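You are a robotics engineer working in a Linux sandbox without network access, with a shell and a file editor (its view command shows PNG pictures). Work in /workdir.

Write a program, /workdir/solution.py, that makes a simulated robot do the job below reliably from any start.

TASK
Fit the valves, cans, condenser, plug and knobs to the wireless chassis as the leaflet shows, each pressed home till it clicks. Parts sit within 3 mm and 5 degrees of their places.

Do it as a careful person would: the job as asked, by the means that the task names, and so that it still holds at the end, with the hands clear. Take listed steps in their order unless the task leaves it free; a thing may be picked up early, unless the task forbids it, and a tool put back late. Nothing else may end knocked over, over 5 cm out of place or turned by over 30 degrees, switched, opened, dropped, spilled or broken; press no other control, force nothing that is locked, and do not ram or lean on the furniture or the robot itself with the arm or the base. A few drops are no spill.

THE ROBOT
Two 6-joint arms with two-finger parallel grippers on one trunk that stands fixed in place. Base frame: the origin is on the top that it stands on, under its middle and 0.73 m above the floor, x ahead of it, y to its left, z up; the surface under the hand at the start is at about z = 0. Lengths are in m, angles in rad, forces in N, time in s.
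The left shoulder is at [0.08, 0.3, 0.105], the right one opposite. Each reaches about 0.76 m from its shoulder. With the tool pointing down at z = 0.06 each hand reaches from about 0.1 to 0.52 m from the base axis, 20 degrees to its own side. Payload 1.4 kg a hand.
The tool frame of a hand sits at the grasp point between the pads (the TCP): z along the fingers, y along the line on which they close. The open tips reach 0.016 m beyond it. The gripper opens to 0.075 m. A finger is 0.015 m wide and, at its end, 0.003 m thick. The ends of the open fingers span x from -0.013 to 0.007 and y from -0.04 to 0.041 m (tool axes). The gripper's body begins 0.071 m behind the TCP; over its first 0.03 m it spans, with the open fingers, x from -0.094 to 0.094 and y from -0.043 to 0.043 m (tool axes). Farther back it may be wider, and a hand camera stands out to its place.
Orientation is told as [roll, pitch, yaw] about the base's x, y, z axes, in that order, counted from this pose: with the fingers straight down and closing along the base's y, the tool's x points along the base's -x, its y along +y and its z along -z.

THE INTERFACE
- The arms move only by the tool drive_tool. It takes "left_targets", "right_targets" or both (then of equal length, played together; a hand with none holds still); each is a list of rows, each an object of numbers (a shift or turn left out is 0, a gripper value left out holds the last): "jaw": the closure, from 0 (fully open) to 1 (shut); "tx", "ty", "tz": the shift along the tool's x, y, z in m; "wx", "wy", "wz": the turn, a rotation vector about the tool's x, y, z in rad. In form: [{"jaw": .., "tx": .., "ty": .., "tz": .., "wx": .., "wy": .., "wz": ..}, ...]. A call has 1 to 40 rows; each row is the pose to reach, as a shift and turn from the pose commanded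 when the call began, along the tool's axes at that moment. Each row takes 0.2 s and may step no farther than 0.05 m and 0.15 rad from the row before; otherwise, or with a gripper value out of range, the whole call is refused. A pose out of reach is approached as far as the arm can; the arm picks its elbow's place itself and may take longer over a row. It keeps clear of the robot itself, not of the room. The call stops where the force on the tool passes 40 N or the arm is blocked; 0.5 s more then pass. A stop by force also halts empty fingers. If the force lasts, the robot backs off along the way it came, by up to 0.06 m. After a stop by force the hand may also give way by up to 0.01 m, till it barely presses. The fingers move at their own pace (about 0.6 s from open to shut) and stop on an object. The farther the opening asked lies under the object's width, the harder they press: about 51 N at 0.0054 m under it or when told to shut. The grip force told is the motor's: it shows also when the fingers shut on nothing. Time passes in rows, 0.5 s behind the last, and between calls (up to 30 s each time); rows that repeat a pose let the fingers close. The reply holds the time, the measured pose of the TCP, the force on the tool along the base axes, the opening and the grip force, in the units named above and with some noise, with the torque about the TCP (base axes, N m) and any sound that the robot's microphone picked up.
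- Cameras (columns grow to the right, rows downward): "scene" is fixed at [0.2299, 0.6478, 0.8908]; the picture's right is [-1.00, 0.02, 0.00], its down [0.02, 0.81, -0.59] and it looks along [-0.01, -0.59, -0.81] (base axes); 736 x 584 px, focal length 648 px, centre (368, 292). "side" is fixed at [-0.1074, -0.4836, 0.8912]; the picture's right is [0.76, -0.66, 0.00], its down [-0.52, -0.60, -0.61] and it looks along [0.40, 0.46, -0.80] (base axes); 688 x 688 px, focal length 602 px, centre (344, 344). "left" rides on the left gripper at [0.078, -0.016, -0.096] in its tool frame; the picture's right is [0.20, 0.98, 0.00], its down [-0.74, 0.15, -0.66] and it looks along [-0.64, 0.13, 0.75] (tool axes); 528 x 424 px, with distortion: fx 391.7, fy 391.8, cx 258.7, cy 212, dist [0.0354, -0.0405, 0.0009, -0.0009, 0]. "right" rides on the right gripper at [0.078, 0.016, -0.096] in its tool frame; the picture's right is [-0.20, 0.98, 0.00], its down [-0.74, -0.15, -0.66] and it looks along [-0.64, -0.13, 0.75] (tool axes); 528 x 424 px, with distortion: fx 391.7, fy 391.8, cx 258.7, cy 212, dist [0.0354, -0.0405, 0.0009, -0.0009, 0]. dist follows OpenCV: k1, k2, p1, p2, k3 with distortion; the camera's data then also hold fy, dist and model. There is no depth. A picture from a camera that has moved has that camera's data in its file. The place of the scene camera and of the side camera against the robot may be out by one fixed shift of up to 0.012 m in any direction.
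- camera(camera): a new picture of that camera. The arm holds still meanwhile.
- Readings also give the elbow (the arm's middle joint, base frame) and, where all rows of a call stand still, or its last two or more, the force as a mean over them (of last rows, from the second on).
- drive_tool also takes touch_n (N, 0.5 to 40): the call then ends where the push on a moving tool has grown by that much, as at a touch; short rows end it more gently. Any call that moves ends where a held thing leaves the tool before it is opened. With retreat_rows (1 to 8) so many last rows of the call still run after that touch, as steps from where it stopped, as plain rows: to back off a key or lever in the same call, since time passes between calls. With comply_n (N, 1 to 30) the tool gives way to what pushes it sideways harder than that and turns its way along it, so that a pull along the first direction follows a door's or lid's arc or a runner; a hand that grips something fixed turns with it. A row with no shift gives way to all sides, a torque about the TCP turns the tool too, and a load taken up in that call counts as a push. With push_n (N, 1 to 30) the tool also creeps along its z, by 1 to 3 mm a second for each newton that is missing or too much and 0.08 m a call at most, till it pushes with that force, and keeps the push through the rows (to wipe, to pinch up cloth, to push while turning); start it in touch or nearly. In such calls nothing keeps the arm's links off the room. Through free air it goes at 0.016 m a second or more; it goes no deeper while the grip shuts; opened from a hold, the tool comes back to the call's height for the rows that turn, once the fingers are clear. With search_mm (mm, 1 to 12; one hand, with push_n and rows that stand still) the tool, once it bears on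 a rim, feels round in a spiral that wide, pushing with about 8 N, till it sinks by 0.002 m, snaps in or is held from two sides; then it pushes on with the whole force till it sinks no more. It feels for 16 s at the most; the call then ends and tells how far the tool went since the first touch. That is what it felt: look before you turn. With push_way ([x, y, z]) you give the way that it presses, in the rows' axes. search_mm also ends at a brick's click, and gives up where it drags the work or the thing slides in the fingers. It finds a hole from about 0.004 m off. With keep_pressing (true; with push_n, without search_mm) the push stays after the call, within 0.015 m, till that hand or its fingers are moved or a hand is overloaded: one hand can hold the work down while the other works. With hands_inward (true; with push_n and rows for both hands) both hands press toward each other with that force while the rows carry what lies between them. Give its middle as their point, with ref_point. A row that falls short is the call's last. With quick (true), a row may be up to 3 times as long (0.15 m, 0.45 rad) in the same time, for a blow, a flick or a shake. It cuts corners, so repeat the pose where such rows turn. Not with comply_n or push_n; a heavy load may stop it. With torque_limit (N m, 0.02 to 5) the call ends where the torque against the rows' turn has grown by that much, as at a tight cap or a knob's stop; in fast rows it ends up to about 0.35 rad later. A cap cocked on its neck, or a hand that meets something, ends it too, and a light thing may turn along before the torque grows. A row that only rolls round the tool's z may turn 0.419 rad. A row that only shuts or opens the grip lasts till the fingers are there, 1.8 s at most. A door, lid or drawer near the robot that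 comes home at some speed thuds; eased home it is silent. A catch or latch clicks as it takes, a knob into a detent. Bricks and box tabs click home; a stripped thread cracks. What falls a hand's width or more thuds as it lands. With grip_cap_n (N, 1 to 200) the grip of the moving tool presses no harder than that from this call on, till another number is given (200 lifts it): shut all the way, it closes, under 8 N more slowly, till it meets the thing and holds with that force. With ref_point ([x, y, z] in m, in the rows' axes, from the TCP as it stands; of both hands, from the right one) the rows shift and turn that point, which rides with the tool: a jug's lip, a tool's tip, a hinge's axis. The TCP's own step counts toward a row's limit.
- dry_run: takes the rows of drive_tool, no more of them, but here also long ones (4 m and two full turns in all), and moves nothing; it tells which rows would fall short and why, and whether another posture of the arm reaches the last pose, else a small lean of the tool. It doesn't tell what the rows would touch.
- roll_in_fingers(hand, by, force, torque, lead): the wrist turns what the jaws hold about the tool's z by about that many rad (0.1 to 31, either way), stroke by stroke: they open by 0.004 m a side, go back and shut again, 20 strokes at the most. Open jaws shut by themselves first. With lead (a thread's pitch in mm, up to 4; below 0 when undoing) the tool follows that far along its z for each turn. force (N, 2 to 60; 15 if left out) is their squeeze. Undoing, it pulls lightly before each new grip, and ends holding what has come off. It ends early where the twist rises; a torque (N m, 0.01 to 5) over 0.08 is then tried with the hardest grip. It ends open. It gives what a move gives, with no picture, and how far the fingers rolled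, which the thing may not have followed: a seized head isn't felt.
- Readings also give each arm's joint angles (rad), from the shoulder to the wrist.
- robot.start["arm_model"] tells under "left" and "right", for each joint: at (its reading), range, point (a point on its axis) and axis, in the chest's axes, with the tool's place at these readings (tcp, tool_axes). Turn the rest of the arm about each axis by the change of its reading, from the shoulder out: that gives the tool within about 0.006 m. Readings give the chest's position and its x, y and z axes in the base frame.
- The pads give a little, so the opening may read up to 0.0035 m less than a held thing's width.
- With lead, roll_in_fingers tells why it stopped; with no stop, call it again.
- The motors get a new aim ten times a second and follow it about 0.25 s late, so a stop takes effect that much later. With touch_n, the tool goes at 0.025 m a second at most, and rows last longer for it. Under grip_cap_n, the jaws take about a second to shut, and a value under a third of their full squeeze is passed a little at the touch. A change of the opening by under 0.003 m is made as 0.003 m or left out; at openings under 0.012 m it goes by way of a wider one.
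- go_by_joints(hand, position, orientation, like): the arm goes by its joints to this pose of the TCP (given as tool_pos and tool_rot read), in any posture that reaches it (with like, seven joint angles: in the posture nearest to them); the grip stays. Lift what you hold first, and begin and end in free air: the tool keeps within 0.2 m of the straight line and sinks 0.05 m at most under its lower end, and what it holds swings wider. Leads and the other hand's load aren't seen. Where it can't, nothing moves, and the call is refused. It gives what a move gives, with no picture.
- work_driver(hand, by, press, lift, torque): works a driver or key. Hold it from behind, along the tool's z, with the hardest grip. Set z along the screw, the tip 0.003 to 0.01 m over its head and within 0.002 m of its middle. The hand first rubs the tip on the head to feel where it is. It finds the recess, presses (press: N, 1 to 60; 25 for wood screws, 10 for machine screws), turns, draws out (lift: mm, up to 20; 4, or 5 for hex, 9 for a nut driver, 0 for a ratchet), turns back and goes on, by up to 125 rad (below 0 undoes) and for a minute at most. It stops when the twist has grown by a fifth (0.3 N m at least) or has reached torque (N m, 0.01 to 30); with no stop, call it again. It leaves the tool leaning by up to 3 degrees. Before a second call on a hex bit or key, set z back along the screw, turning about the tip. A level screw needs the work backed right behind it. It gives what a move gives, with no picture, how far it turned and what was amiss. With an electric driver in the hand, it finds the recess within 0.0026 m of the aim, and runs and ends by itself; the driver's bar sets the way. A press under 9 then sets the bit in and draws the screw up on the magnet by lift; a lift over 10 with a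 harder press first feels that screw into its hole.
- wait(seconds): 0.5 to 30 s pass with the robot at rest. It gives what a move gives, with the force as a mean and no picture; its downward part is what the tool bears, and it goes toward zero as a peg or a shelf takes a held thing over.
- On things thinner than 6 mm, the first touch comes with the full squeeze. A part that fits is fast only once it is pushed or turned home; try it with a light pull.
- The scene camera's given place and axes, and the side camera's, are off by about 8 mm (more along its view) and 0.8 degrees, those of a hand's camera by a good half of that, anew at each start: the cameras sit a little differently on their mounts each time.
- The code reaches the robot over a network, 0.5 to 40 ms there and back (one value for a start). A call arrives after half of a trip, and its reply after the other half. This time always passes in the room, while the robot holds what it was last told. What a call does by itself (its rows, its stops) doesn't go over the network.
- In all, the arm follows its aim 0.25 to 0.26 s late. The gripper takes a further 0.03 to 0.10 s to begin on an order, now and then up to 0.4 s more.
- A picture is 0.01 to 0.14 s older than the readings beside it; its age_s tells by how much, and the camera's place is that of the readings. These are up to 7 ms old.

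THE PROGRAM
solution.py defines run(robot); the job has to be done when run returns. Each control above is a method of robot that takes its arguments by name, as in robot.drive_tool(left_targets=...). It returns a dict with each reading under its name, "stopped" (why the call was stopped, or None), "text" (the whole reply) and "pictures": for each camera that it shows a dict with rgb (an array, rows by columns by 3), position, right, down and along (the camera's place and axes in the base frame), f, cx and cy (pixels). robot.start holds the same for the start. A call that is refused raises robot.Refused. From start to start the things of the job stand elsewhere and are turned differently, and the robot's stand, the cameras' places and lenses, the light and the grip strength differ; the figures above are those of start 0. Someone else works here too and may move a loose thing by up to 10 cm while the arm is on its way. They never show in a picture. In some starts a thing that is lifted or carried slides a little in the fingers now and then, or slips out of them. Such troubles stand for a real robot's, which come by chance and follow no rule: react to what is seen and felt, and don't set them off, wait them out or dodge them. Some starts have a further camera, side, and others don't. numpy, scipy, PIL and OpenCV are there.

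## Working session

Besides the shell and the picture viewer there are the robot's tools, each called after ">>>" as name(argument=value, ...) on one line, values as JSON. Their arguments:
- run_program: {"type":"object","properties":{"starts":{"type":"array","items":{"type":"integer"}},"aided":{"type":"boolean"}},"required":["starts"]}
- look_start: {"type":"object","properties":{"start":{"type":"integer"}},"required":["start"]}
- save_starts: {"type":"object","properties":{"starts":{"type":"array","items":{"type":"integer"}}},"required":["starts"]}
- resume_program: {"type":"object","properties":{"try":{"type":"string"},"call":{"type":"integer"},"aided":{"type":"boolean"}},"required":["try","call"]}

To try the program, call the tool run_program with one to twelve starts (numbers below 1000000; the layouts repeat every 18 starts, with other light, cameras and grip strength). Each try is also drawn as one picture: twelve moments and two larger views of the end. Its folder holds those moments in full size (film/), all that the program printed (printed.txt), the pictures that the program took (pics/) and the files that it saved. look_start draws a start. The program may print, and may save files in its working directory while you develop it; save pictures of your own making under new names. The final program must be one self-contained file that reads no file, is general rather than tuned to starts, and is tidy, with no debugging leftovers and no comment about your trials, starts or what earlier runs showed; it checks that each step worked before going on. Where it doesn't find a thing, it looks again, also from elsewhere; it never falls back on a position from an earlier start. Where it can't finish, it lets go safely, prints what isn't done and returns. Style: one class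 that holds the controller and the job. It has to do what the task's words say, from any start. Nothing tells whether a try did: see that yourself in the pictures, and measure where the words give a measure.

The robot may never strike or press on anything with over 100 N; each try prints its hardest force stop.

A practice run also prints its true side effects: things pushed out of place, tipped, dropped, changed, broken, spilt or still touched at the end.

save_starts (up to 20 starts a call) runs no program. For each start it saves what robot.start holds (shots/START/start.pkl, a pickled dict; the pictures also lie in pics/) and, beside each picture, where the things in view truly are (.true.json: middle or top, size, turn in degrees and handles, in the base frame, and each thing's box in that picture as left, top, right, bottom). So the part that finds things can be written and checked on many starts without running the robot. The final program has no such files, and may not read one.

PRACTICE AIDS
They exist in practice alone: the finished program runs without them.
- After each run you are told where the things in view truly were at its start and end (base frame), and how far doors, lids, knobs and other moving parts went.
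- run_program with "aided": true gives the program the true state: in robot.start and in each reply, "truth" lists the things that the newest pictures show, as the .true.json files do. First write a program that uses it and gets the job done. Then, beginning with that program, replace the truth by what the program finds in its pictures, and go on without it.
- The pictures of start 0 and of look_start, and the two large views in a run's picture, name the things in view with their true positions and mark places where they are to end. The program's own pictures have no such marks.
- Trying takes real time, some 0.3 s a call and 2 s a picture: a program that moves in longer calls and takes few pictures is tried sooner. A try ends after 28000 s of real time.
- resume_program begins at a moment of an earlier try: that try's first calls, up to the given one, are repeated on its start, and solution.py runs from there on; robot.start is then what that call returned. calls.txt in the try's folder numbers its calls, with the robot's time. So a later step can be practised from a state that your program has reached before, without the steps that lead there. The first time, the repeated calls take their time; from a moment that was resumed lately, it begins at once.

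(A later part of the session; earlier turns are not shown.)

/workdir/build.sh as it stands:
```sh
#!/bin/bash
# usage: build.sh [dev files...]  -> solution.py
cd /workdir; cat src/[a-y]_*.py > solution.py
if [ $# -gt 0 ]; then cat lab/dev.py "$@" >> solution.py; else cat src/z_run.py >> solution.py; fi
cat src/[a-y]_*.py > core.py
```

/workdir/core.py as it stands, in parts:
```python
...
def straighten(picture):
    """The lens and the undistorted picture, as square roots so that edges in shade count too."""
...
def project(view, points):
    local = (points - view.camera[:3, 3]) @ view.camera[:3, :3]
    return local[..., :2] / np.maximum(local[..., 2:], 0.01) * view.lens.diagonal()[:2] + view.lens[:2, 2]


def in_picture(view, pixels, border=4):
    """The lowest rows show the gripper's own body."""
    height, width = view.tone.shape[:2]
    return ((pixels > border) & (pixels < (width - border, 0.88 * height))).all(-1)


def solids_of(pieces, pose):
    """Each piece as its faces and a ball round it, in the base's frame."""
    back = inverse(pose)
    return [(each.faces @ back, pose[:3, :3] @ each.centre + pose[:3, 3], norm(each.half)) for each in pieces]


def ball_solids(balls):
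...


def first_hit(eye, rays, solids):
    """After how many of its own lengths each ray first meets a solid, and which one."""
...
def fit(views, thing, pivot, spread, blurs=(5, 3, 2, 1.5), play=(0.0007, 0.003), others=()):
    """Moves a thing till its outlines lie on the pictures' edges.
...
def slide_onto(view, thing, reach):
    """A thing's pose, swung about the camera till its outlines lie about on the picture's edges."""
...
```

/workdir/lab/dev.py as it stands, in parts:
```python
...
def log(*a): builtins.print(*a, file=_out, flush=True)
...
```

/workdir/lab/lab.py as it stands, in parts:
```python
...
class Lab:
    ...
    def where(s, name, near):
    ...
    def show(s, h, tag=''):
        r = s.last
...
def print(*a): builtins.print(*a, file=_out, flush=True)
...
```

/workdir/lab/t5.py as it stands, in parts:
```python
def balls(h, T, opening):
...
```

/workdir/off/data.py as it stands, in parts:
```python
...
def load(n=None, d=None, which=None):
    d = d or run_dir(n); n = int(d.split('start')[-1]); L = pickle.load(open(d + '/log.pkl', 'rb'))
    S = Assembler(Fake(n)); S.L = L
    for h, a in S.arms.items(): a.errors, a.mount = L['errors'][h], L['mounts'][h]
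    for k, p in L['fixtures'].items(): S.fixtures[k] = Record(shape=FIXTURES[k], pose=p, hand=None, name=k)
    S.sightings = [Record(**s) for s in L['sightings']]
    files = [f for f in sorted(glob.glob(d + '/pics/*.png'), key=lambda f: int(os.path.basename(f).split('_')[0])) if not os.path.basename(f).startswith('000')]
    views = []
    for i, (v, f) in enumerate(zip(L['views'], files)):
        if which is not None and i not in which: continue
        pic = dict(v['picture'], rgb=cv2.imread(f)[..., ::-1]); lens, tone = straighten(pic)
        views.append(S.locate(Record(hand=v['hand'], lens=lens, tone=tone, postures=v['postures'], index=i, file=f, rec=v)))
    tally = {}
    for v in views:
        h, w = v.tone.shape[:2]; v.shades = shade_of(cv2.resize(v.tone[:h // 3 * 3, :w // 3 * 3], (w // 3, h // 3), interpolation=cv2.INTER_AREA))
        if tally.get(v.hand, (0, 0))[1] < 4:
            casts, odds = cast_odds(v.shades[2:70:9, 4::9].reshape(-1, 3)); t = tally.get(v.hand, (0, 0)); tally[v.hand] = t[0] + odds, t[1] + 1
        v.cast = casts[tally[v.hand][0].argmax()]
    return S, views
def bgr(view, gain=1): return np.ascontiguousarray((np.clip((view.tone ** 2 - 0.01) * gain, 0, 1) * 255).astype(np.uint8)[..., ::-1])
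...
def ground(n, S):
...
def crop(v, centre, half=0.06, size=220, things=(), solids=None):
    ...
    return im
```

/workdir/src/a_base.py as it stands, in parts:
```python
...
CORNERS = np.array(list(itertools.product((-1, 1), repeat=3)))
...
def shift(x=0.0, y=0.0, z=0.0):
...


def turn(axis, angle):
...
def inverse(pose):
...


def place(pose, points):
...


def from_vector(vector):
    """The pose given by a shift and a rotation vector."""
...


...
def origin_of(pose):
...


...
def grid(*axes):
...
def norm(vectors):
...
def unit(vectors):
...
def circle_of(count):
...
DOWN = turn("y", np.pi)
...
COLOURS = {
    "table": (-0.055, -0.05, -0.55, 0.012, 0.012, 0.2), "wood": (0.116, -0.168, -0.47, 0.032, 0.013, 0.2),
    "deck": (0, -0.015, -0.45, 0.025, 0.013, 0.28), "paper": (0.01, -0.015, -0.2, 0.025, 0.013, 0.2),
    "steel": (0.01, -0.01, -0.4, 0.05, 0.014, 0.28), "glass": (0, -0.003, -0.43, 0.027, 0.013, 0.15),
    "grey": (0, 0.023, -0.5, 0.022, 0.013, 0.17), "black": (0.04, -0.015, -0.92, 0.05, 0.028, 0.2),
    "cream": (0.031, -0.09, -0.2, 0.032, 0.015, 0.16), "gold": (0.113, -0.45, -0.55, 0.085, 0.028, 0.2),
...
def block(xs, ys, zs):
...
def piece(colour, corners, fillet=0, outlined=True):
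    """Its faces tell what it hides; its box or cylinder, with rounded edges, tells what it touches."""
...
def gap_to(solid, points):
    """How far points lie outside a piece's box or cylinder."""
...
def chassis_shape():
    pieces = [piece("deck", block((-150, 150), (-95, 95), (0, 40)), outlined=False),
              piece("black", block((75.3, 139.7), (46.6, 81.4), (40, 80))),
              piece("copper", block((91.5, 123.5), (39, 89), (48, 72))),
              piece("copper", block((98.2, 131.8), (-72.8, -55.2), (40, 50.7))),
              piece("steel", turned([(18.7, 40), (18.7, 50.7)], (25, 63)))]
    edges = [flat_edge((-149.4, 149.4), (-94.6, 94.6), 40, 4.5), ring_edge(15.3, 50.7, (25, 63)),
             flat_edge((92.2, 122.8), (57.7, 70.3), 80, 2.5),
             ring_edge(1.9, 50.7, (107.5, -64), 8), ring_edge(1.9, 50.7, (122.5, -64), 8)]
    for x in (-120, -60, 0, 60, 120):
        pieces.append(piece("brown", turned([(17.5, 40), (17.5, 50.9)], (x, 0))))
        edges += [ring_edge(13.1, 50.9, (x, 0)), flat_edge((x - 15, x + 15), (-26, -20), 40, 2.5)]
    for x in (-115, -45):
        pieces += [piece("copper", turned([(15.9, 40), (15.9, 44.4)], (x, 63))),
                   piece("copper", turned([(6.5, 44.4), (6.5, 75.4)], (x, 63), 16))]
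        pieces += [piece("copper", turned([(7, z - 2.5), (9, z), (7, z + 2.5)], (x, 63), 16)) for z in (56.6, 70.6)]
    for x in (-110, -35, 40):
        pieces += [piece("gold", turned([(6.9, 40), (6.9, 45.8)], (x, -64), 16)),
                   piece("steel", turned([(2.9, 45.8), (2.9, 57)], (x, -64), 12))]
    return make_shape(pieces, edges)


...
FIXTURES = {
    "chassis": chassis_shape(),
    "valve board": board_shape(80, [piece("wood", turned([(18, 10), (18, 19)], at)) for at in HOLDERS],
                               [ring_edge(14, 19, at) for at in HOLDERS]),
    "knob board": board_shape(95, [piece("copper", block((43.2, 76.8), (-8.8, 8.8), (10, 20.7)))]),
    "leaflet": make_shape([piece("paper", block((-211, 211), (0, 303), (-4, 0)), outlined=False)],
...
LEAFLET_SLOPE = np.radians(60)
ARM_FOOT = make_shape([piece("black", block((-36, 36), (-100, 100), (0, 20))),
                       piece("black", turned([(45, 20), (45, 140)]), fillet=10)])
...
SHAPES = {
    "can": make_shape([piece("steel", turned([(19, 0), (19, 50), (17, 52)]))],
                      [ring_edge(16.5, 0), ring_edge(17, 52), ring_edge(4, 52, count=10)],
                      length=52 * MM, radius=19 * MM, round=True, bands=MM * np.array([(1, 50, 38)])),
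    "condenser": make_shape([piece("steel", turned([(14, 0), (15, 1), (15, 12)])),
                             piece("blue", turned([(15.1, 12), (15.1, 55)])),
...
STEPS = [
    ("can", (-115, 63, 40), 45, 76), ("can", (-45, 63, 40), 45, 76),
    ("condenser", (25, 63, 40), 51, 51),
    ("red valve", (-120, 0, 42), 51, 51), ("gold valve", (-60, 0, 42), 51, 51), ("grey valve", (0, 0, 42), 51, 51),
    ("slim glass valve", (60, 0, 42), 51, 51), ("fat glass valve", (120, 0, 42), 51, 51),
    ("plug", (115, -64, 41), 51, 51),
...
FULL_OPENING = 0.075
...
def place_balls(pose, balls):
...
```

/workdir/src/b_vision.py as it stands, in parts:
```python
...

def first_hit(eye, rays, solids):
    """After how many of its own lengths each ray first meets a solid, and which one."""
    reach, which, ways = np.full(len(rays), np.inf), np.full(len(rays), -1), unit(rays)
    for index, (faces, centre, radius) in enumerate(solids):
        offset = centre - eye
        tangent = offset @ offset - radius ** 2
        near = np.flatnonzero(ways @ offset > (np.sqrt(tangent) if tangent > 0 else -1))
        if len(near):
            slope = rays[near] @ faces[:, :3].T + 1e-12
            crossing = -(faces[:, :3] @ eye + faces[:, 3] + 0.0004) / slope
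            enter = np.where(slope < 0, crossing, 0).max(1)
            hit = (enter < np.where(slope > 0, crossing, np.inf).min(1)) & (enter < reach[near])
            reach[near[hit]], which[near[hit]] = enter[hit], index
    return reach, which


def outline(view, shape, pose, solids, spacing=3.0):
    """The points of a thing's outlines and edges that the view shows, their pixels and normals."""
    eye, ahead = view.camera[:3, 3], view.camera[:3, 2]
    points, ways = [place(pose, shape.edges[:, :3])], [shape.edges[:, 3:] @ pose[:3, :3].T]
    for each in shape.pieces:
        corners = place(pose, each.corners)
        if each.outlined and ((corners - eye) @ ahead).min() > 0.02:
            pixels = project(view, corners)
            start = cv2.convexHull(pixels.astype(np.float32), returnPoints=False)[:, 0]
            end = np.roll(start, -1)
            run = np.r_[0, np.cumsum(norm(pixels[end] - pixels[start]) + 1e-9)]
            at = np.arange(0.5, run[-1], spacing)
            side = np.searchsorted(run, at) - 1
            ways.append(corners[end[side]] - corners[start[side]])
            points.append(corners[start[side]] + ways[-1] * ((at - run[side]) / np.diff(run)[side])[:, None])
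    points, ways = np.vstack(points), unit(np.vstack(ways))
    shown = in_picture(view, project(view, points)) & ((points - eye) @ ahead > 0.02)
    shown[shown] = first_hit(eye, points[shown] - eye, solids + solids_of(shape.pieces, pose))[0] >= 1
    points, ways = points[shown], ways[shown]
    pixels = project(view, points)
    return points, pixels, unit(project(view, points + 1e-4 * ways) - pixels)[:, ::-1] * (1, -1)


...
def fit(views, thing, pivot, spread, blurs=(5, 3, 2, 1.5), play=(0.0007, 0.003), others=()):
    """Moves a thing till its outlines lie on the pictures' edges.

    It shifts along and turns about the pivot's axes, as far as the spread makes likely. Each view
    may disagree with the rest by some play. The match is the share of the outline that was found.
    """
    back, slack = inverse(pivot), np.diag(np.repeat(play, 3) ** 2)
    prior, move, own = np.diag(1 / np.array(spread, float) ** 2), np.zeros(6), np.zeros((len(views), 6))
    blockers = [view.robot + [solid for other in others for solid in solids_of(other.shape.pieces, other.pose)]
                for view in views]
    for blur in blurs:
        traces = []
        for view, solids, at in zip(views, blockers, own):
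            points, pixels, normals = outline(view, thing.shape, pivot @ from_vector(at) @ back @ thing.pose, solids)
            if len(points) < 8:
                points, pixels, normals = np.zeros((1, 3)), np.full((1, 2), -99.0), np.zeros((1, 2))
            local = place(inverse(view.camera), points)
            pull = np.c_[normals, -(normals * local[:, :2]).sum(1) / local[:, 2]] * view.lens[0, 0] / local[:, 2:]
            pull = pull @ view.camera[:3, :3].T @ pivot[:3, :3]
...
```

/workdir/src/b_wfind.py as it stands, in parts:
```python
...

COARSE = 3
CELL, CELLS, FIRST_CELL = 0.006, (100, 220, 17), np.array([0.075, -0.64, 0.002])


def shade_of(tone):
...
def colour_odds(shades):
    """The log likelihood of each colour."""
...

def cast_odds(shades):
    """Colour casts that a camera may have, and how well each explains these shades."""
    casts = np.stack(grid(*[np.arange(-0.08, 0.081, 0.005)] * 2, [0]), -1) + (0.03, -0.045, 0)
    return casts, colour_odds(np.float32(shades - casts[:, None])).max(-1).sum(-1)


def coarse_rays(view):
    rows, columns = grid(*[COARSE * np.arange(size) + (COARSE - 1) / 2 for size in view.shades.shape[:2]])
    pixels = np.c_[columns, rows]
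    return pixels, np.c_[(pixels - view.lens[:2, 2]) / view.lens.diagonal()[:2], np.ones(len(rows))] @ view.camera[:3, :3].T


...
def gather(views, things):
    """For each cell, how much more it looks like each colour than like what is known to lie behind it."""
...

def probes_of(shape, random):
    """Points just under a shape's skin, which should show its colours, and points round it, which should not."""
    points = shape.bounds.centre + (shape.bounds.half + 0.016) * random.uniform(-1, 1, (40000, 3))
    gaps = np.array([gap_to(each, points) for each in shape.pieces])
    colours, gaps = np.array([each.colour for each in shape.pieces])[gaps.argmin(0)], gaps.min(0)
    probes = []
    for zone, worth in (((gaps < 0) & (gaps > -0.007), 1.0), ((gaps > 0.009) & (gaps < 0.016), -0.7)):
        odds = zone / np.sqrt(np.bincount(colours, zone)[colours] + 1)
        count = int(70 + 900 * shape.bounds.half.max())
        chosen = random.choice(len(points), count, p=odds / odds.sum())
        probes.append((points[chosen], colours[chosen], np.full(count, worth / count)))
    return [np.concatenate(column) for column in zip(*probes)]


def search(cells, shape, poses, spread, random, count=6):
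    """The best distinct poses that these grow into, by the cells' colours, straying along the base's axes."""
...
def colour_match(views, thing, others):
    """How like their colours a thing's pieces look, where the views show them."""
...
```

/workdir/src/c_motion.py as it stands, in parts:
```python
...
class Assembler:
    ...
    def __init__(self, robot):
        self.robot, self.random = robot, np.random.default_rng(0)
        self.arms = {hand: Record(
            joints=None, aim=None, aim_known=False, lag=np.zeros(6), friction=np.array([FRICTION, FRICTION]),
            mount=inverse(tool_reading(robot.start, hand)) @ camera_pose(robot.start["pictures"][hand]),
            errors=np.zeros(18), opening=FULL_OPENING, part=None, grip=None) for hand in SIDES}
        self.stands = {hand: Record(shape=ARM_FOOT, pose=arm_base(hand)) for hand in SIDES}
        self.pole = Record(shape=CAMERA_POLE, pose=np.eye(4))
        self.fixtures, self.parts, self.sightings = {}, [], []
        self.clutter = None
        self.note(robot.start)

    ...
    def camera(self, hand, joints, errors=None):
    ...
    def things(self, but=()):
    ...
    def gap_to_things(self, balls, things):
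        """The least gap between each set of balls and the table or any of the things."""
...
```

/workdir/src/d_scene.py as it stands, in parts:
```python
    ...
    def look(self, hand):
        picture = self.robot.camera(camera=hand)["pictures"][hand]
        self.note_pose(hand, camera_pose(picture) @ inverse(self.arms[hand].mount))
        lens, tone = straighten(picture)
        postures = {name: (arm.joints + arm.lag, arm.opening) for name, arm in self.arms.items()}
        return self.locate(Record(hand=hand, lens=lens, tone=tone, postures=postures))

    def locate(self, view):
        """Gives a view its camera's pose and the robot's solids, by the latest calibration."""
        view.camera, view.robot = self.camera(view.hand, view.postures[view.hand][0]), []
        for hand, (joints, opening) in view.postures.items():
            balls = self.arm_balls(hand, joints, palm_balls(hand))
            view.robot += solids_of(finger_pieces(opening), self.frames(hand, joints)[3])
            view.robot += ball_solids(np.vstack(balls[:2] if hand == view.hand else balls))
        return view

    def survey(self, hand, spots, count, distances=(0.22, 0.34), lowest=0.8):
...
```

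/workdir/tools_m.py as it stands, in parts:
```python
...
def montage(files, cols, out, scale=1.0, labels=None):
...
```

View /workdir/tmp/m.png

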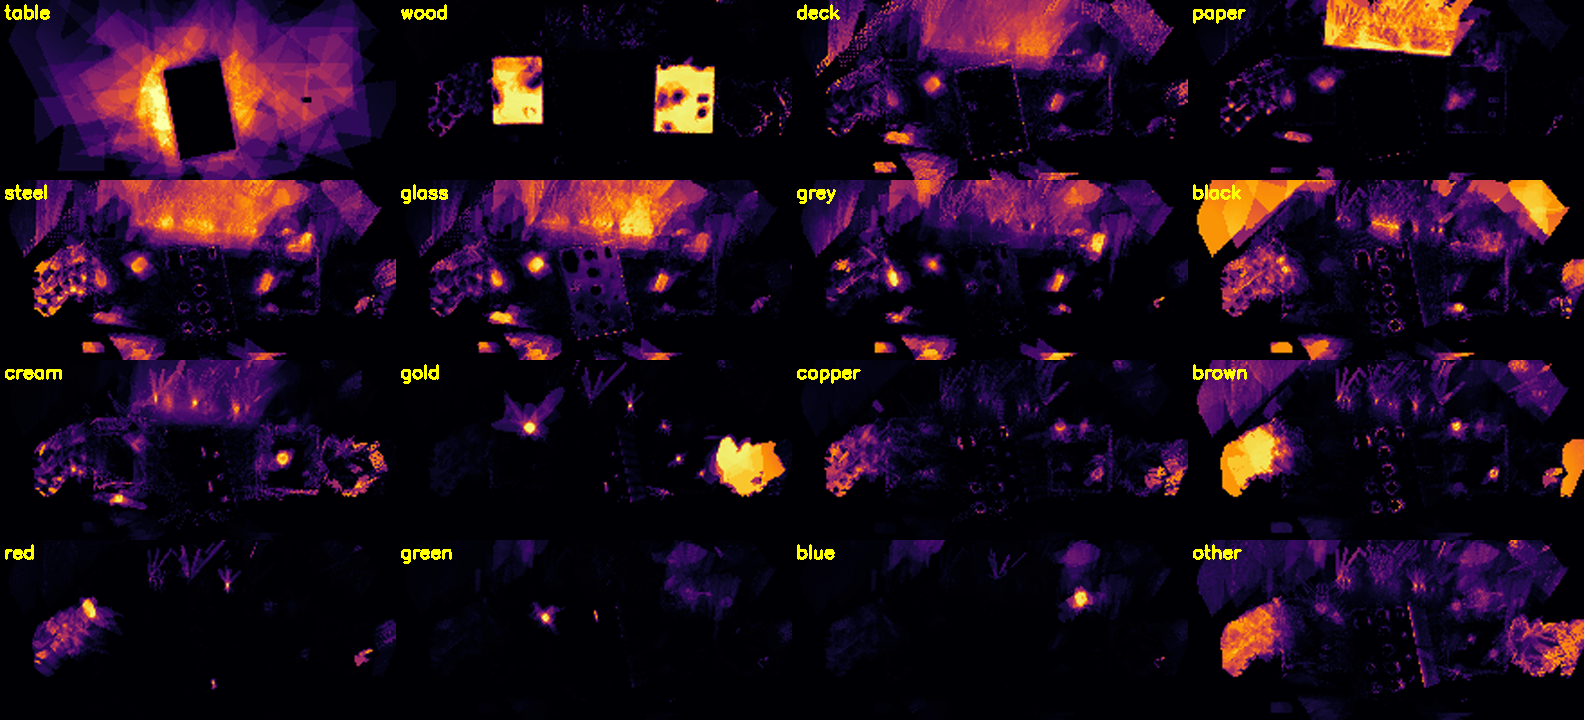

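```bash
cd /workdir; python3 - <<'E'
s=open('src/a_base.py').read()
s=s.replace('''    pieces = [piece("deck", block((-150, 150), (-95, 95), (0, 40)), outlined=False),
''','''    pieces = [piece("deck", block((-150, 150), (-95, 95), (35, 40)), outlined=False),
              piece("black", block((-150, 150), (-95, 95), (0, 36)), outlined=False),
''')
open('src/a_base.py','w').write(s)
s=open('src/d_scene.py').read()
s=s.replace('''        lens, tone = straighten(picture)
        postures = {name: (arm.joints + arm.lag, arm.opening) for name, arm in self.arms.items()}
        return self.locate(Record(hand=hand, lens=lens, tone=tone, postures=postures))
''','''        return self.view_of(hand, picture, {name: (arm.joints + arm.lag, arm.opening) for name, arm in self.arms.items()})

    def view_of(self, hand, picture, postures):
        """The first few pictures of a camera also tell its colour cast."""
        lens, tone = straighten(picture)
        height, width = np.array(tone.shape[:2]) // COARSE
        shades = shade_of(tone[:height * COARSE, :width * COARSE].reshape(height, COARSE, width, COARSE, 3).mean((1, 3)))
        odds = self.arms[hand].cast_odds
        if len(odds) < 6:
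            odds.append(colour_odds(np.float32(shades[2:height // 2:9, 4::9].reshape(-1, 3) - CASTS[:, None])).max(-1).sum(-1))
        return self.locate(Record(hand=hand, lens=lens, tone=tone, shades=shades, cast=CASTS[sum(odds).argmax()],
                                  postures=postures))
''')
s=s.replace('''            view.robot += ball_solids(np.vstack(balls[:2] if hand == view.hand else balls))
''','''            view.robot += ball_solids(np.vstack(balls[:2] if hand == view.hand else balls))
            view.robot += solids_of(ARM_FOOT.pieces, self.stands[hand].pose)
''')
s+='''
    # ---- Finding things ----

    def find_fixture(self, name, views, cells, xs, ys, headings, slope=0.0):
        """Seeks a fixture that stands on the table within these bounds, and notes it if its edges fit."""
        x, y, heading = (self.random.uniform(*bounds, 30000) for bounds in (xs, ys, headings))
        shape, best = FIXTURES[name], None
        poses = shift(x, y) @ turn("z", heading) @ turn("x", slope)
        for pose in search(cells, shape, poses, (0.006, 0.006, 0, 0, 0, 0.04), self.random, 3)[0]:
            guess = Record(shape=shape, pose=pose)
            if len(views) == 1:
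                guess.pose = slide_onto(views[0], guess, 30)
            loose = 0.03 if len(views) == 1 else 0.005
            found = fit(views, guess, origin_of(pose), (0.01, 0.01, loose / 3, loose, loose, 0.05), (8, 6, 4, 3, 2, 1.5),
                        others=self.things())
            if found.count > 300 and (best is None or found.match > best.match):
                best = found
        if best is not None and best.match > (0.85 if name == "chassis" else 0.6):
            self.fixtures[name] = Record(name=name, shape=shape, pose=best.pose, hand=None, match=best.match)
        return name in self.fixtures

    def fit_part(self, views, part, blurs, others, spread=(0.005, 0.15)):
        """Fits a part in those of the views that show it, and rates the fit by its edges and colours."""
        middle = part.pose @ shift(z=part.shape.length / 2)
        depths = [(middle[:3, 3] - view.camera[:3, 3]) @ view.camera[:3, 2] for view in views]
        views = [views[k] for k in np.argsort(depths)
                 if 0.04 < depths[k] < 0.45 and in_picture(views[k], project(views[k], middle[:3, 3]), -20)][:10]
        if not views:
            return Record(pose=part.pose, rating=0.0, match=0.0, colour=0.0, count=0)
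        spread = np.repeat(spread, 3) * (1, 1, 1, 1, 1, 1e-3 if part.shape.round else 1)
        found = fit(views, part, middle, spread, blurs, others=others)
        found.colour = colour_match(views, Record(shape=part.shape, pose=found.pose), others)
        found.rating = (found.match + found.colour) / 2 * found.count / (found.count + 10)
        return found

    def find_parts(self, views, parts):
        """Seeks these parts anywhere that the views show. The best fit is taken first, and so on."""
        for part in parts:
            part.pose = None
        for _ in range(2):
            known, offers = self.things(), []
            cells = gather(views, known)
            for name in dict.fromkeys(part.name for part in parts if part.pose is None):
                shape = SHAPES[name]
                looks = cells.colours[..., :11, [each.colour for each in shape.pieces]].sum(-1) * (cells.seen[..., :11] > 0.8)
                odds = np.float64(looks.ravel()) ** 2 + 1e-12
                spots = np.unravel_index(self.random.choice(odds.size, 30000, p=odds / odds.sum()), looks.shape)
                tilt = self.random.choice([0, np.pi / 2, np.pi / 2, np.pi], 30000, p=[0.25, 0.35, 0.35, 0.05])
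                heading, spin = self.random.uniform(-np.pi, np.pi, 30000), self.random.integers(2, size=30000) * np.pi / 2
                poses = shift(*(FIRST_CELL + CELL * np.transpose(spots)).T) @ turn("z", heading) @ turn("y", tilt)
                poses = poses @ turn("z", spin) @ shift(z=-shape.length / 2)
                for pose, rating in zip(*search(cells, shape, poses, (0.004, 0.004, 0.003, 0.1, 0.1, 0.15), self.random, 8)):
                    found = self.fit_part(views, Record(shape=shape, pose=pose), (6, 4, 3, 2, 1.3), known)
                    offers.append(Record(name=name, shape=shape, first=rating, **vars(found)))
            self.offers = getattr(self, "offers", []) + offers
            for offer in sorted(offers, key=lambda each: -each.rating):
                wanted = [part for part in parts if part.name == offer.name and part.pose is None]
                middle = place_balls(offer.pose, np.array([(*offer.shape.bounds.centre, 0)]))
                if wanted and offer.rating > 0.6 and self.gap_to_things(middle, self.things()) > 0.002:
                    wanted[0].pose, wanted[0].rating = offer.pose, offer.rating
            if all(part.pose is not None for part in parts):
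                break
'''
open('src/d_scene.py','w').write(s)
s=open('src/c_motion.py').read()
s=s.replace("errors=np.zeros(18), opening=FULL_OPENING, part=None, grip=None)","errors=np.zeros(18), cast_odds=[], opening=FULL_OPENING, part=None, grip=None)")
s=s.replace('''        self.fixtures, self.parts, self.sightings = {}, [], []
''','''        self.fixtures, self.sightings = {}, []
        self.parts = [Record(name=name, shape=SHAPES[name], pose=None, hand=None, fitted=False) for name, *_ in STEPS]
''')
open('src/c_motion.py','w').write(s)
s=open('src/b_wfind.py').read()
a=s.index('def cast_odds'); b=s.index('def coarse_rays')
s=s[:a]+s[b:]
s=s.replace('''COARSE = 3
''','''COARSE = 3
CASTS = np.stack(grid(np.arange(-0.05, 0.111, 0.005), np.arange(-0.125, 0.036, 0.005), [0]), -1)
''')
open('src/b_wfind.py','w').write(s)
s=open('off/data.py').read()
a=s.index('    tally = {}'); b=s.index('    return S, views')
s=s[:a]+s[b:]
s=s.replace("; lens, tone = straighten(pic)\n        views.append(S.locate(Record(hand=v['hand'], lens=lens, tone=tone, postures=v['postures'], index=i, file=f, rec=v)))","\n        w = S.view_of(v['hand'], pic, v['postures']); w.index, w.file, w.rec = i, f, v; views.append(w)")
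open('off/data.py','w').write(s)
E
./build.sh lab/s1.py; cd off; cat > d2.py <<'E'
from data import *
import time
def miss(a,b,sh):
    m=shift(z=sh.length/2); return norm((a@m)[:3,3]-(b@m)[:3,3])*1000, np.degrees(np.arccos(np.clip(a[:3,2]@b[:3,2],-1,1))), np.degrees(np.arccos(min(1,abs(a[:3,1]@b[:3,1]))))*(not sh.round)
R=[]
for n in map(int,sys.argv[1:]):
    S,V=load(n); P=ground(n,S); G=S.fixtures; t0=time.time()
    S.fixtures={'chassis':G['chassis']}; C=gather(V,S.things()); r=[]
    for name,ys in (('valve board',(0.1,0.5)),('knob board',(-0.5,-0.05))):
        ok=S.find_fixture(name,V,C,(0.2,0.48),ys,(-np.pi,np.pi)); f=S.fixtures.get(name)
        r.append(f and (round(f.match,2),round(1000*norm(f.pose[:3,3]-G[name].pose[:3,3]),1),round(float(f.pose[:3,0]@G[name].pose[:3,0]),3)))
    S.find_fixture('leaflet',V,C,(0.4,0.6),(-0.2,0.25),(-2.1,-1.05),LEAFLET_SLOPE); f=S.fixtures.get('leaflet')
    print(n,*[x and tuple(map(float,x)) for x in r],f and (round(float(f.match),2),f.pose[:3,3].round(3),round(np.degrees(np.arctan2(f.pose[1,0],f.pose[0,0])))),round(time.time()-t0))
    pickle.dump({k:f.pose for k,f in S.fixtures.items()},open(f'/workdir/tmp/fx{n}.pkl','wb'))
    S.find_parts(V,S.parts)
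    for p in S.parts:
        e=p.pose is not None and min((miss(p.pose,q.pose,p.shape) for q in P if q.name==p.name))
        if not e or e[0]>3 or max(e[1:])>8: print('    BAD',p.name,e and np.round(e,1),e and round(p.rating,2))
    for o in S.offers: R.append((n,o.name,o.first,o.match,o.colour,o.count,o.rating,*min(miss(o.pose,q.pose,o.shape) for q in P if q.name==o.name),min(miss(o.pose,q.pose,o.shape)[0] for q in P)))
    print('   ',round(time.time()-t0),'s',flush=True)
pickle.dump(R,open(f'/workdir/tmp/offers{sys.argv[1]}.pkl','wb'))
E
export OMP_NUM_THREADS=1 OPENBLAS_NUM_THREADS=1; time (python3 d2.py 0 1 2 3 4 5 6 7 8 > ../tmp/A.txt 2>&1 & python3 d2.py 9 10 11 12 13 14 15 16 17 > ../tmp/B.txt 2>&1; wait); cat ../tmp/A.txt ../tmp/B.txt | grep -v " s$"; tail -1 ../tmp/A.txt
```

```text
0 (0.94, 0.0, -1.0) (0.91, 0.0, 1.0) (1.01, array([0.485, 0.064, 0.009]), -95) 8
    BAD can False False
    BAD plug [ 2.  71.7  7.9] 0.76
    BAD brown knob [813.   48.2   0. ] 0.79
    BAD brown knob [689.1  82.3   0. ] 0.7
1 (0.89, 0.0, -1.0) (0.92, 0.1, 1.0) (1.01, array([ 0.48 , -0.043,  0.009]), -89) 8
    BAD plug [297.5  94.8  43.2] 0.67
    BAD brown knob [716.7 154.9   0. ] 0.77
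    BAD brown knob [756.1 103.1   0. ] 0.76
2 (0.85, 1.4, 1.0) (0.92, 0.0, 1.0) (1.01, array([ 0.499, -0.02 ,  0.005]), -93) 8
    BAD plug [14.8 94.9 84.5] 0.71
    BAD brown knob [781.   71.1   0. ] 0.68
    BAD brown knob [ 4.1 73.4  0. ] 0.68
3 (0.88, 0.0, -1.0) (0.88, 0.1, 1.0) (0.99, array([0.507, 0.018, 0.008]), -89) 8
    BAD can [809.3  44.    0. ] 0.62
    BAD plug [473.6  79.5  35.8] 0.66
    BAD brown knob [659.4 167.6   0. ] 0.74
    BAD brown knob [693.7 156.3   0. ] 0.74
4 (0.91, 0.0, -1.0) (0.93, 0.1, 1.0) (0.96, array([0.509, 0.01 , 0.006]), -95) 8
    BAD can [529.9 102.8   0. ] 0.8
    BAD plug [422.2 175.3  12.2] 0.68
    BAD brown knob [663.9  28.7   0. ] 0.67
    BAD brown knob [622.   20.7   0. ] 0.63
5 (0.93, 0.0, -1.0) (0.92, 0.0, 1.0) (0.99, array([0.51 , 0.013, 0.007]), -89) 9
    BAD can [99.  93.1  0. ] 0.76
    BAD brown knob [724.4  78.1   0. ] 0.74
    BAD brown knob [757.3  85.    0. ] 0.68
6 (0.92, 0.0, -1.0) (0.92, 0.0, 1.0) (1.0, array([ 0.494, -0.001,  0.007]), -90) 8
    BAD can [247.4  93.3   0. ] 0.69
    BAD plug [919.2  18.7  81.9] 0.69
    BAD brown knob [652.7 101.4   0. ] 0.74
7 (0.89, 0.1, -1.0) (0.88, 0.0, 1.0) (0.94, array([0.508, 0.011, 0.005]), -91) 9
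    BAD can [452.5  67.7   0. ] 0.78
    BAD plug [ 6.2 98.5 17.6] 0.71
    BAD brown knob [758.1  89.1   0. ] 0.77
8 (0.91, 0.0, 1.0) (0.91, 0.0, 1.0) (0.99, array([0.485, 0.103, 0.005]), -90) 8
    BAD red valve [3.2 2.3 0. ] 0.86
    BAD plug [296.2  94.1  82.3] 0.68
    BAD brown knob [671.3 165.1   0. ] 0.82
9 (0.87, 0.0, 1.0) (0.91, 0.0, 1.0) (1.0, array([ 0.488, -0.049,  0.008]), -92) 9
    BAD can [403.4  20.    0. ] 0.67
    BAD can [367.8 104.9   0. ] 0.66
    BAD plug [  6.3 104.9   2.3] 0.81
    BAD brown knob [621.2  34.3   0. ] 0.67
10 (0.91, 0.0, -1.0) (0.88, 0.4, 1.0) (1.0, array([0.511, 0.087, 0.007]), -90) 8
    BAD can [  0.6 179.7   0. ] 0.76
    BAD brown knob [626.1  83.8   0. ] 0.77
11 (0.95, 0.0, 1.0) (0.93, 0.4, 1.0) (1.0, array([0.447, 0.027, 0.007]), -88) 8
    BAD can [ 5.7 58.9  0. ] 0.67
    BAD plug False False
    BAD brown knob [676.3 105.5   0. ] 0.75
    BAD brown knob [765.3  71.9   0. ] 0.75
12 (0.91, 0.0, 1.0) (0.88, 0.0, 1.0) (0.95, array([ 0.465, -0.011,  0.007]), -91) 7
    BAD can [133.6  93.2   0. ] 0.6
    BAD plug False False
    BAD brown knob [704.1 174.7   0. ] 0.83
    BAD brown knob [708.3 101.6   0. ] 0.77
13 (0.89, 0.1, -1.0) (0.92, 0.1, 1.0) (0.92, array([0.522, 0.07 , 0.006]), -93) 8
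    BAD plug [324.1  94.2  49.3] 0.68
    BAD brown knob [702.7  95.8   0. ] 0.76
    BAD brown knob [739.4 111.3   0. ] 0.74
14 (0.88, 0.0, 1.0) (0.87, 0.1, 1.0) (0.97, array([0.508, 0.006, 0.006]), -91) 9
    BAD can [  0.7 179.5   0. ] 0.72
    BAD plug [ 3.  65.3  1.7] 0.84
    BAD brown knob [614.8 126.7   0. ] 0.78
15 (0.91, 0.0, -1.0) (0.89, 0.0, 1.0) (0.96, array([ 0.506, -0.057,  0.005]), -91) 8
    BAD can [  0.9 179.6   0. ] 0.77
    BAD condenser [  5.5 165.4   0. ] 0.74
    BAD plug False False
    BAD brown knob [850.7  78.6   0. ] 0.67
16 (0.88, 0.0, 1.0) (0.94, 0.1, 1.0) (0.97, array([ 0.489, -0.012,  0.004]), -90) 8
    BAD condenser [6.3 0.8 0. ] 0.82
    BAD plug False False
    BAD brown knob [846. 114.   0.] 0.74
    BAD cream knob [  2.4 165.3   0. ] 0.83
    BAD brown knob [742.5  87.2   0. ] 0.73
17 (0.9, 0.0, 1.0) (0.87, 0.0, 1.0) (0.96, array([0.499, 0.141, 0.008]), -85) 8
    BAD plug [340.9 173.2   6.2] 0.62
    BAD brown knob [733.   79.3   0. ] 0.75
    BAD brown knob [790.9 166.2   0. ] 0.7
    21 s
real	3m44.724s
user	7m13.928s
sys	0m3.023s
```

```bash
cd /workdir/off; cat > f4.py <<'E'
from data import *
ims=[];lab=[]
for n in (3,10,14,15,16,11,7,8,9,2):
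    S,V=load(n); P=ground(n,S)
    for p in [p for p in P if p.name=='can' and p.pose[2,2]<.5][:2]:
        for end in (0,1):
            c=(p.pose@shift(z=end*p.shape.length))[:3,3]; ax=p.pose[:3,2]*(2*end-1)
            vs=[v for v in V if in_picture(v,project(v,c),20) and first_hit(v.camera[:3,3],(c-v.camera[:3,3])[None],v.robot)[0][0]>1 and norm(c-v.camera[:3,3])<.4]
            v=max(vs,key=lambda v:unit(v.camera[:3,3]-c)@ax); ims.append(crop(v,c,0.035,130)); lab.append(f'{n} {"FT"[end]} {unit(v.camera[:3,3]-c)@ax:.2f}')
montage(ims,12,'/workdir/tmp/m.png',1,lab)
E
python3 f4.py
```

```text
(no output)
```

View /workdir/tmp/m.png

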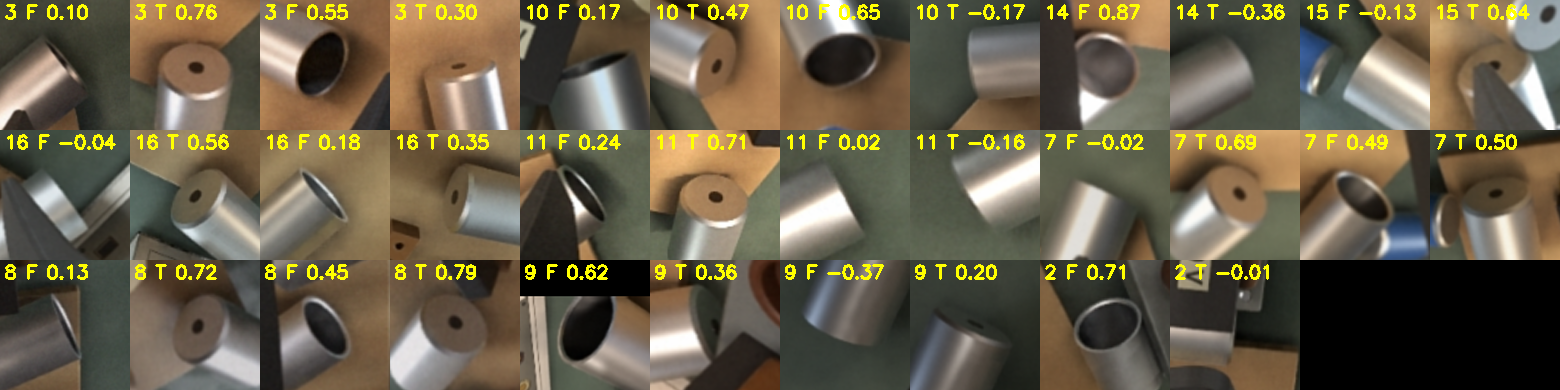

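```bash
cd /workdir; python3 - <<'E'
s=open('src/b_vision.py').read()
s=s.replace('''def first_hit(eye, rays, solids):''','''def in_front_of(thing, view, solids):
    """The solids that may hide some of a thing."""
    eye = view.camera[:3, 3]
    offsets = np.array([place(thing.pose, thing.shape.bounds.centre)[0]] + [centre for _, centre, _ in solids]) - eye
    radii, ranges = np.array([norm(thing.shape.bounds.half) + 0.015] + [radius for *_, radius in solids]), norm(offsets)
    spans = np.where(radii < ranges, np.arcsin(np.minimum(radii / ranges, 1)), np.pi)
    apart = np.arccos(np.clip(unit(offsets) @ unit(offsets[0]), -1, 1))
    near = (apart < spans + spans[0]) & (ranges - radii < ranges[0] + radii[0])
    return [solids[k] for k in np.flatnonzero(near[1:])]


def first_hit(eye, rays, solids):''')
s=s.replace('''    blockers = [view.robot + [solid for other in others for solid in solids_of(other.shape.pieces, other.pose)]
                for view in views]
''','''    solids = [solid for other in others for solid in solids_of(other.shape.pieces, other.pose)]
    blockers = [in_front_of(thing, view, view.robot + solids) for view in views]
''')
open('src/b_vision.py','w').write(s)

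s=open('src/b_wfind.py').read()
a=s.index('def coarse_rays'); 
s=s[:a]+'''def coarse_pixels(view):
    rows, columns = grid(*[COARSE * np.arange(size) + (COARSE - 1) / 2 for size in view.likeness.shape[:2]])
    return np.c_[columns, rows]


def likeness_of(shades):
    """How like each colour these shades are, from 0 to 1."""
    odds = colour_odds(np.float32(shades))
    return np.float16(np.exp(0.5 * (odds - odds.max(-1, keepdims=True))))


def cast_rays(view, pixels, things, about=None):
    """How deep each pixel's ray runs, the colour that it should end on (the robot's is -1), and which thing has it."""
    rays = np.c_[(pixels - view.lens[:2, 2]) / view.lens.diagonal()[:2], np.ones(len(pixels))] @ view.camera[:3, :3].T
    solids = [solid for thing in things for solid in solids_of(thing.shape.pieces, thing.pose)]
    robot = view.robot if about is None else in_front_of(about, view, view.robot)
    owners = [(each.colour, index) for index, thing in enumerate(things) for each in thing.shape.pieces]
    depth, which = first_hit(view.camera[:3, 3], rays, solids + robot)
    return depth, *np.array(owners + [(-1, -1)] * len(robot) + [(0, -1)])[which].T


def gather(views, things):
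    """For each cell, how much more it looks like each colour than like what is known to lie behind it.

    In place of the table's colour it tells how well the known things show through the cell.
    """
    centres = np.float32(FIRST_CELL + CELL * np.stack(grid(*map(np.arange, CELLS)), -1))
    sums = np.zeros((len(centres), len(COLOURS) + 1), np.float32)
    for view in views:
        pixels, (height, width) = coarse_pixels(view), view.likeness.shape[:2]
        depth, behind, _ = cast_rays(view, pixels, things)
        hidden = cv2.dilate(np.uint8(behind < 0).reshape(height, width), np.ones((5, 5))).ravel()
        depth[(hidden > 0) | ~in_picture(view, pixels, 0)] = 0
        likeness = np.float32(view.likeness).reshape(len(pixels), -1)
        known = likeness[np.arange(len(behind)), behind, None]
        evidence = np.hstack([known, np.maximum(likeness[:, 1:] - known, 0), np.ones_like(known)])
        local = (centres - np.float32(view.camera[:3, 3])) @ np.float32(view.camera[:3, :3])
        near = np.flatnonzero((local[:, 2] > 0.05) & (local[:, 2] < 0.5) & (np.abs(local[:, 0]) < 0.75 * local[:, 2]))
        local = local[near]
        column, row = np.floor((local[:, :2] / local[:, 2:] * view.lens.diagonal()[:2] + view.lens[:2, 2]) / COARSE).T
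        pixel = np.clip(row * width + column, 0, len(depth) - 1).astype(int)
        seen = (column >= 0) & (column < width) & (row >= 0) & (row < height) & (local[:, 2] < depth[pixel])
        sums[near[seen]] += evidence[pixel[seen]] * np.minimum(0.3 / local[seen, 2:], 1) ** 2
    return Record(colours=(sums[:, :-1] / (sums[:, -1:] + 0.3)).reshape(*CELLS, -1), seen=sums[:, -1].reshape(CELLS))


def probes_of(shape, random):
    """Points just under a shape's skin, which should show its colours, and points round it, which should be open."""
    points = shape.bounds.centre + (shape.bounds.half + 0.02) * random.uniform(-1, 1, (40000, 3))
    gaps = np.array([gap_to(each, points) for each in shape.pieces])
    colours, gaps = np.array([each.colour for each in shape.pieces])[gaps.argmin(0)], gaps.min(0)
    odds, count = (np.abs(gaps + 0.0035) < 0.0035) * 1.0, int(70 + 900 * shape.bounds.half.max())
    odds /= np.sqrt(np.bincount(colours, odds)[colours] + 1)
    inner = random.choice(len(points), count, p=odds / odds.sum())
    outer = random.choice(np.flatnonzero(np.abs(gaps - 0.015) < 0.005), count)
    return points[np.r_[inner, outer]], np.r_[colours[inner], np.zeros(count, int)]


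def search(cells, shape, poses, spread, random, count, marks):
    """The best poses that these grow into by the cells' colours, with the shape's marks at distinct places."""
    points, colours = probes_of(shape, random)
    padded, middle = np.pad(cells.colours, ((1, 1),) * 3 + ((0, 0),)), shift(*shape.bounds.centre)

    def rate(trials):
        index = np.int32((place(np.float32(trials), np.float32(points)) - FIRST_CELL) / CELL + 1.5)
        found = padded[(*np.moveaxis(np.clip(index, 0, np.add(CELLS, 1)), -1, 0), colours)]
        return found[..., colours > 0].mean(-1) * np.minimum(found[..., colours == 0].mean(-1) + 0.02, 0.3)

    def distinct(trials, ratings, most):
        order = np.argsort(-ratings)[:3000]
        spots, kept, free = place(trials[order], marks), [], np.ones(len(order), bool)
        while free.any() and len(kept) < most:
            kept.append(free.argmax())
            free &= norm(spots - spots[kept[-1]]).max(1) > max(0.015, 0.4 * shape.bounds.half.max())
        return trials[order[kept]]

    poses = distinct(poses, np.concatenate([rate(some) for some in np.array_split(poses, 10)]), 10 * count)
    for scale in (1, 1, 0.7, 0.7, 0.5, 0.3):
        steps = from_vector(random.normal(0, scale, (40 * len(poses), 6)) * spread).reshape(40, -1, 4, 4)
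        steps[0] = np.eye(4)
        trials = origin_of(poses @ middle) @ steps @ inverse(origin_of(poses @ middle)) @ poses
        ratings = rate(trials)
        poses = trials[ratings.argmax(0), np.arange(len(poses))]
    return distinct(poses, ratings.max(0), count)


def colour_match(views, thing, others):
    """How like their colours a thing's pieces look, and how well the known things show just round it."""
    inside, around = np.zeros((2, len(COLOURS))), np.array([0, 1.0])
    centre, half = thing.shape.bounds.centre, thing.shape.bounds.half
    for view in views:
        corners = project(view, place(thing.pose, centre + (half + 0.004) * CORNERS)) // COARSE
        low, high = np.int32(np.clip([corners.min(0), corners.max(0) + 1], 0, view.likeness.shape[1::-1]))
        if (high > low).all():
            rows, columns = grid(np.arange(low[1], high[1]), np.arange(low[0], high[0]))
            pixels = COARSE * np.c_[columns, rows] + (COARSE - 1) / 2
            _, colour, owner = cast_rays(view, pixels, [thing, *others], thing)
            likeness, shown = view.likeness[rows, columns, colour], in_picture(view, pixels) & (colour >= 0)
            own = shown & (owner == 0)
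            inside += [np.bincount(colour[own], weights, len(COLOURS)) for weights in (likeness[own], None)]
            apart = cv2.distanceTransform(np.uint8(owner != 0).reshape((high - low)[::-1]), cv2.DIST_L2, 3).ravel()
            rim = shown & (apart > 1.5) & (apart < 4)
            around += likeness[rim].sum(dtype=float), rim.sum()
    return (inside[0] / np.sqrt(inside[1] + 1)).sum() / (np.sqrt(inside[1]).sum() + 1e-9), around[0] / around[1]


def dot_votes(view, pose, solids):
    """Above nought where a can's end shows its dark dot or lacks it as this pose says, else below nought."""
    eye, angles, votes = view.camera[:3, 3], circle_of(12), 0.0
    rings = np.r_[0.0015, 0.0085][:, None, None] * np.c_[np.cos(angles), np.sin(angles), 0 * angles]
    centres = np.stack(grid(*[np.linspace(-0.004, 0.004, 9)] * 2, [0]), -1)
    for height, outward in ((0, -1), (SHAPES["can"].length, 1)):
        end = pose @ shift(z=height)
        facing, points = outward * unit(eye - end[:3, 3]) @ end[:3, 2], place(end, 1.4 * rings[1])
        if facing > 0.3 and in_picture(view, project(view, points)).all() and first_hit(eye, points - eye, solids)[0].min() > 1:
            pixels = np.float32(project(view, place(end, (centres[:, None, None] + rings).reshape(-1, 24, 3))))
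            light = np.log(cv2.remap(view.tone, pixels, None, cv2.INTER_LINEAR, borderMode=cv2.BORDER_REPLICATE).mean(-1))
            contrast = (light[:, 12:].min(1) - light[:, :12].mean(1)).max()
            votes += outward * facing * np.clip(contrast / 0.08 - 1, -1, 1)
    return votes
'''
open('src/b_wfind.py','w').write(s)

s=open('src/d_scene.py').read()
s=s.replace('''        return self.locate(Record(hand=hand, lens=lens, tone=tone, shades=shades, cast=CASTS[sum(odds).argmax()],
                                  postures=postures))''','''        likeness = likeness_of(shades - CASTS[sum(odds).argmax()])
        return self.locate(Record(hand=hand, lens=lens, tone=tone, likeness=likeness, postures=postures))''')
s=s.replace("for pose in search(cells, shape, poses, (0.006, 0.006, 0, 0, 0, 0.04), self.random, 3)[0]:","for pose in search(cells, shape, poses, (0.006, 0.006, 0, 0, 0, 0.04), self.random, 3, shape.bounds.half * CORNERS):")
a=s.index('    def fit_part')
s=s[:a]+'''    def fit_part(self, views, shape, pose, others, blurs=(6, 4, 3, 2, 1.3), spread=(0.005, 0.15), most=10):
        """Fits a part in the nearest views that show it, and rates the fit by its edges and colours."""
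        middle = pose @ shift(z=shape.length / 2)
        depths = [(middle[:3, 3] - view.camera[:3, 3]) @ view.camera[:3, 2] for view in views]
        views = [views[k] for k in np.argsort(depths) if 0.04 < depths[k] < 0.45 and shows(views[k], middle[:3, 3])]
        if not views:
            return Record(shape=shape, pose=pose, rating=0.0, match=0.0, colour=0.0, around=0.0, count=0)
        others = [other for other in others if gap_to(other.shape.bounds, place(inverse(other.pose), middle[:3, 3])) < 0.12]
        spread = np.repeat(spread, 3) * (1, 1, 1, 1, 1, 1e-3 if shape.round else 1)
        found = fit(views[:most], Record(shape=shape, pose=pose), middle, spread, blurs, others=others)
        found.shape = shape
        found.colour, found.around = colour_match(views[:most], found, others)
        found.rating = (0.5 * found.match + 0.35 * found.colour + 0.25 * min(found.around, 0.6)) * found.count / (found.count + 8)
        return found

    def offers_for(self, shape, views, cells, known, count):
        """Fits of a shape at the places that have its colours, each the best of many ways to lie or stand."""
        looks = cells.colours[..., :11, [each.colour for each in shape.pieces]].sum(-1) * (cells.seen[..., :11] > 0.8)
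        odds = np.float64(looks.ravel()) ** 2 + 1e-12
        spots = np.unravel_index(self.random.choice(odds.size, 30000, p=odds / odds.sum()), looks.shape)
        stances, middle = stances_of(shape), shift(z=shape.length / 2)
        poses = shift(*(FIRST_CELL + CELL * np.transpose(spots)).T) @ self.random.choice(stances, 30000)
        for pose in search(cells, shape, poses, (0.004, 0.004, 0.003, 0.1, 0.1, 0.15), self.random, count, middle[None, :3, 3]):
            best = self.fit_part(views, shape, pose, known)
            if best.colour > 0.35 and best.around > 0.15:
                trials = [self.fit_part(views, shape, guess, known, (6, 4, 2.5), (0.005, 0.25), 4)
                          for guess in origin_of(best.pose @ middle) @ stances]
                trials = sorted(trials, key=lambda each: -each.rating)[:3]
                best = max([best] + [self.fit_part(views, shape, each.pose, known) for each in trials], key=lambda each: each.rating)
            yield best

    def find_parts(self, views, parts):
        """Seeks these parts anywhere that the views show. The best fit is taken first, and so on."""
        for part in parts:
            part.pose = None
        for count in (3, 6):
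            known = self.things()
            cells, lost = gather(views, known), [part.name for part in parts if part.pose is None]
            offers = [(name, offer) for name in dict.fromkeys(lost)
                      for offer in self.offers_for(SHAPES[name], views, cells, known, count * lost.count(name))]
            self.offers = getattr(self, "offers", []) + offers
            for name, offer in sorted(offers, key=lambda each: -each[1].rating):
                wanted = [part for part in parts if part.name == name and part.pose is None]
                middle = place_balls(offer.pose, np.array([(*offer.shape.bounds.centre, 0)]))
                if wanted and offer.rating > 0.68 and self.gap_to_things(middle, self.things()) > 0.002:
                    wanted[0].pose, wanted[0].rating = offer.pose, offer.rating
                    self.tell_ends(wanted[0], views)
            if all(part.pose is not None for part in parts):
                break

    def tell_ends(self, part, views):
        """Turns a can end for end where its dot says so, and notes whether that is sure."""
        part.sure = part.name != "can"
        if not part.sure:
            solids = [solid for other in self.things(but=[part]) for solid in solids_of(other.shape.pieces, other.pose)]
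            votes = sum(dot_votes(view, part.pose, view.robot + solids) for view in views)
            part.pose = part.pose @ shift(z=part.shape.length) @ DOWN if votes < 0 else part.pose
            part.sure, part.votes = abs(votes) > 0.45, votes
'''
open('src/d_scene.py','w').write(s)
s=open('src/b_vision.py').read()
s=s.replace('''def outline(view''','''def shows(view, point):
    eye = view.camera[:3, 3]
    near = [solid for solid in view.robot if norm(np.cross(solid[1] - eye, unit(point - eye))) < solid[2]]
    return in_picture(view, project(view, point), -5) and first_hit(eye, point[None] - eye, near)[0][0] > 1


def outline(view''')
open('src/b_vision.py','w').write(s)
s=open('src/b_wfind.py').read()
s=s.replace('''def probes_of(''','''def stances_of(shape):
    """Ways for a part to lie or stand, with its middle at the origin."""
    if shape.round:
        heading, tilt, spin = np.r_[circle_of(10), 0, 0], np.r_[np.full(10, 0.5), 0, 1], 0
    else:
        heading, spin = grid(circle_of(8), [0, 0.5])
        heading, tilt, spin = np.r_[heading, circle_of(8)], np.repeat([0.5, 0, 1], (16, 4, 4)), np.r_[spin, np.zeros(8)]
    return turn("z", heading) @ turn("y", np.pi * tilt) @ turn("z", np.pi * spin) @ shift(z=-shape.length / 2)


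def probes_of(''')
open('src/b_wfind.py','w').write(s)
s=open('off/d2.py').read()
s=s.replace("for o in S.offers: R.append((n,o.name,o.first,o.match,o.colour,o.count,o.rating,*min(miss(o.pose,q.pose,o.shape) for q in P if q.name==o.name)","for name,o in S.offers: R.append((n,name,o.around,o.match,o.colour,o.count,o.rating,*min(miss(o.pose,q.pose,o.shape) for q in P if q.name==name)")
s=s.replace("e and round(p.rating,2))","e and round(p.rating,2),getattr(p,'votes',''))\n        elif not p.sure: print('    unsure',p.votes)")
s=s.replace("    print(n,*[x and tuple(map(float,x)) for x in r],f and (round(float(f.match),2),f.pose[:3,3].round(3),round(np.degrees(np.arctan2(f.pose[1,0],f.pose[0,0])))),round(time.time()-t0))","    print(n,[x and x[1]<2 for x in r].count(True),f and round(float(f.match),2))")
open('off/d2.py','w').write(s)
E
./build.sh lab/s1.py; cd off; export OMP_NUM_THREADS=1 OPENBLAS_NUM_THREADS=1; time (python3 d2.py 0 1 2 3 4 5 6 7 8 > ../tmp/A.txt 2>&1 & python3 d2.py 9 10 11 12 13 14 15 16 17 > ../tmp/B.txt 2>&1; wait); cat ../tmp/A.txt ../tmp/B.txt | grep -v " s$"; tail -1 ../tmp/A.txt
```

```text
Still running in the background as job /tmp/bash_jobs.1000/866436dfa709 (pid 3505).
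```

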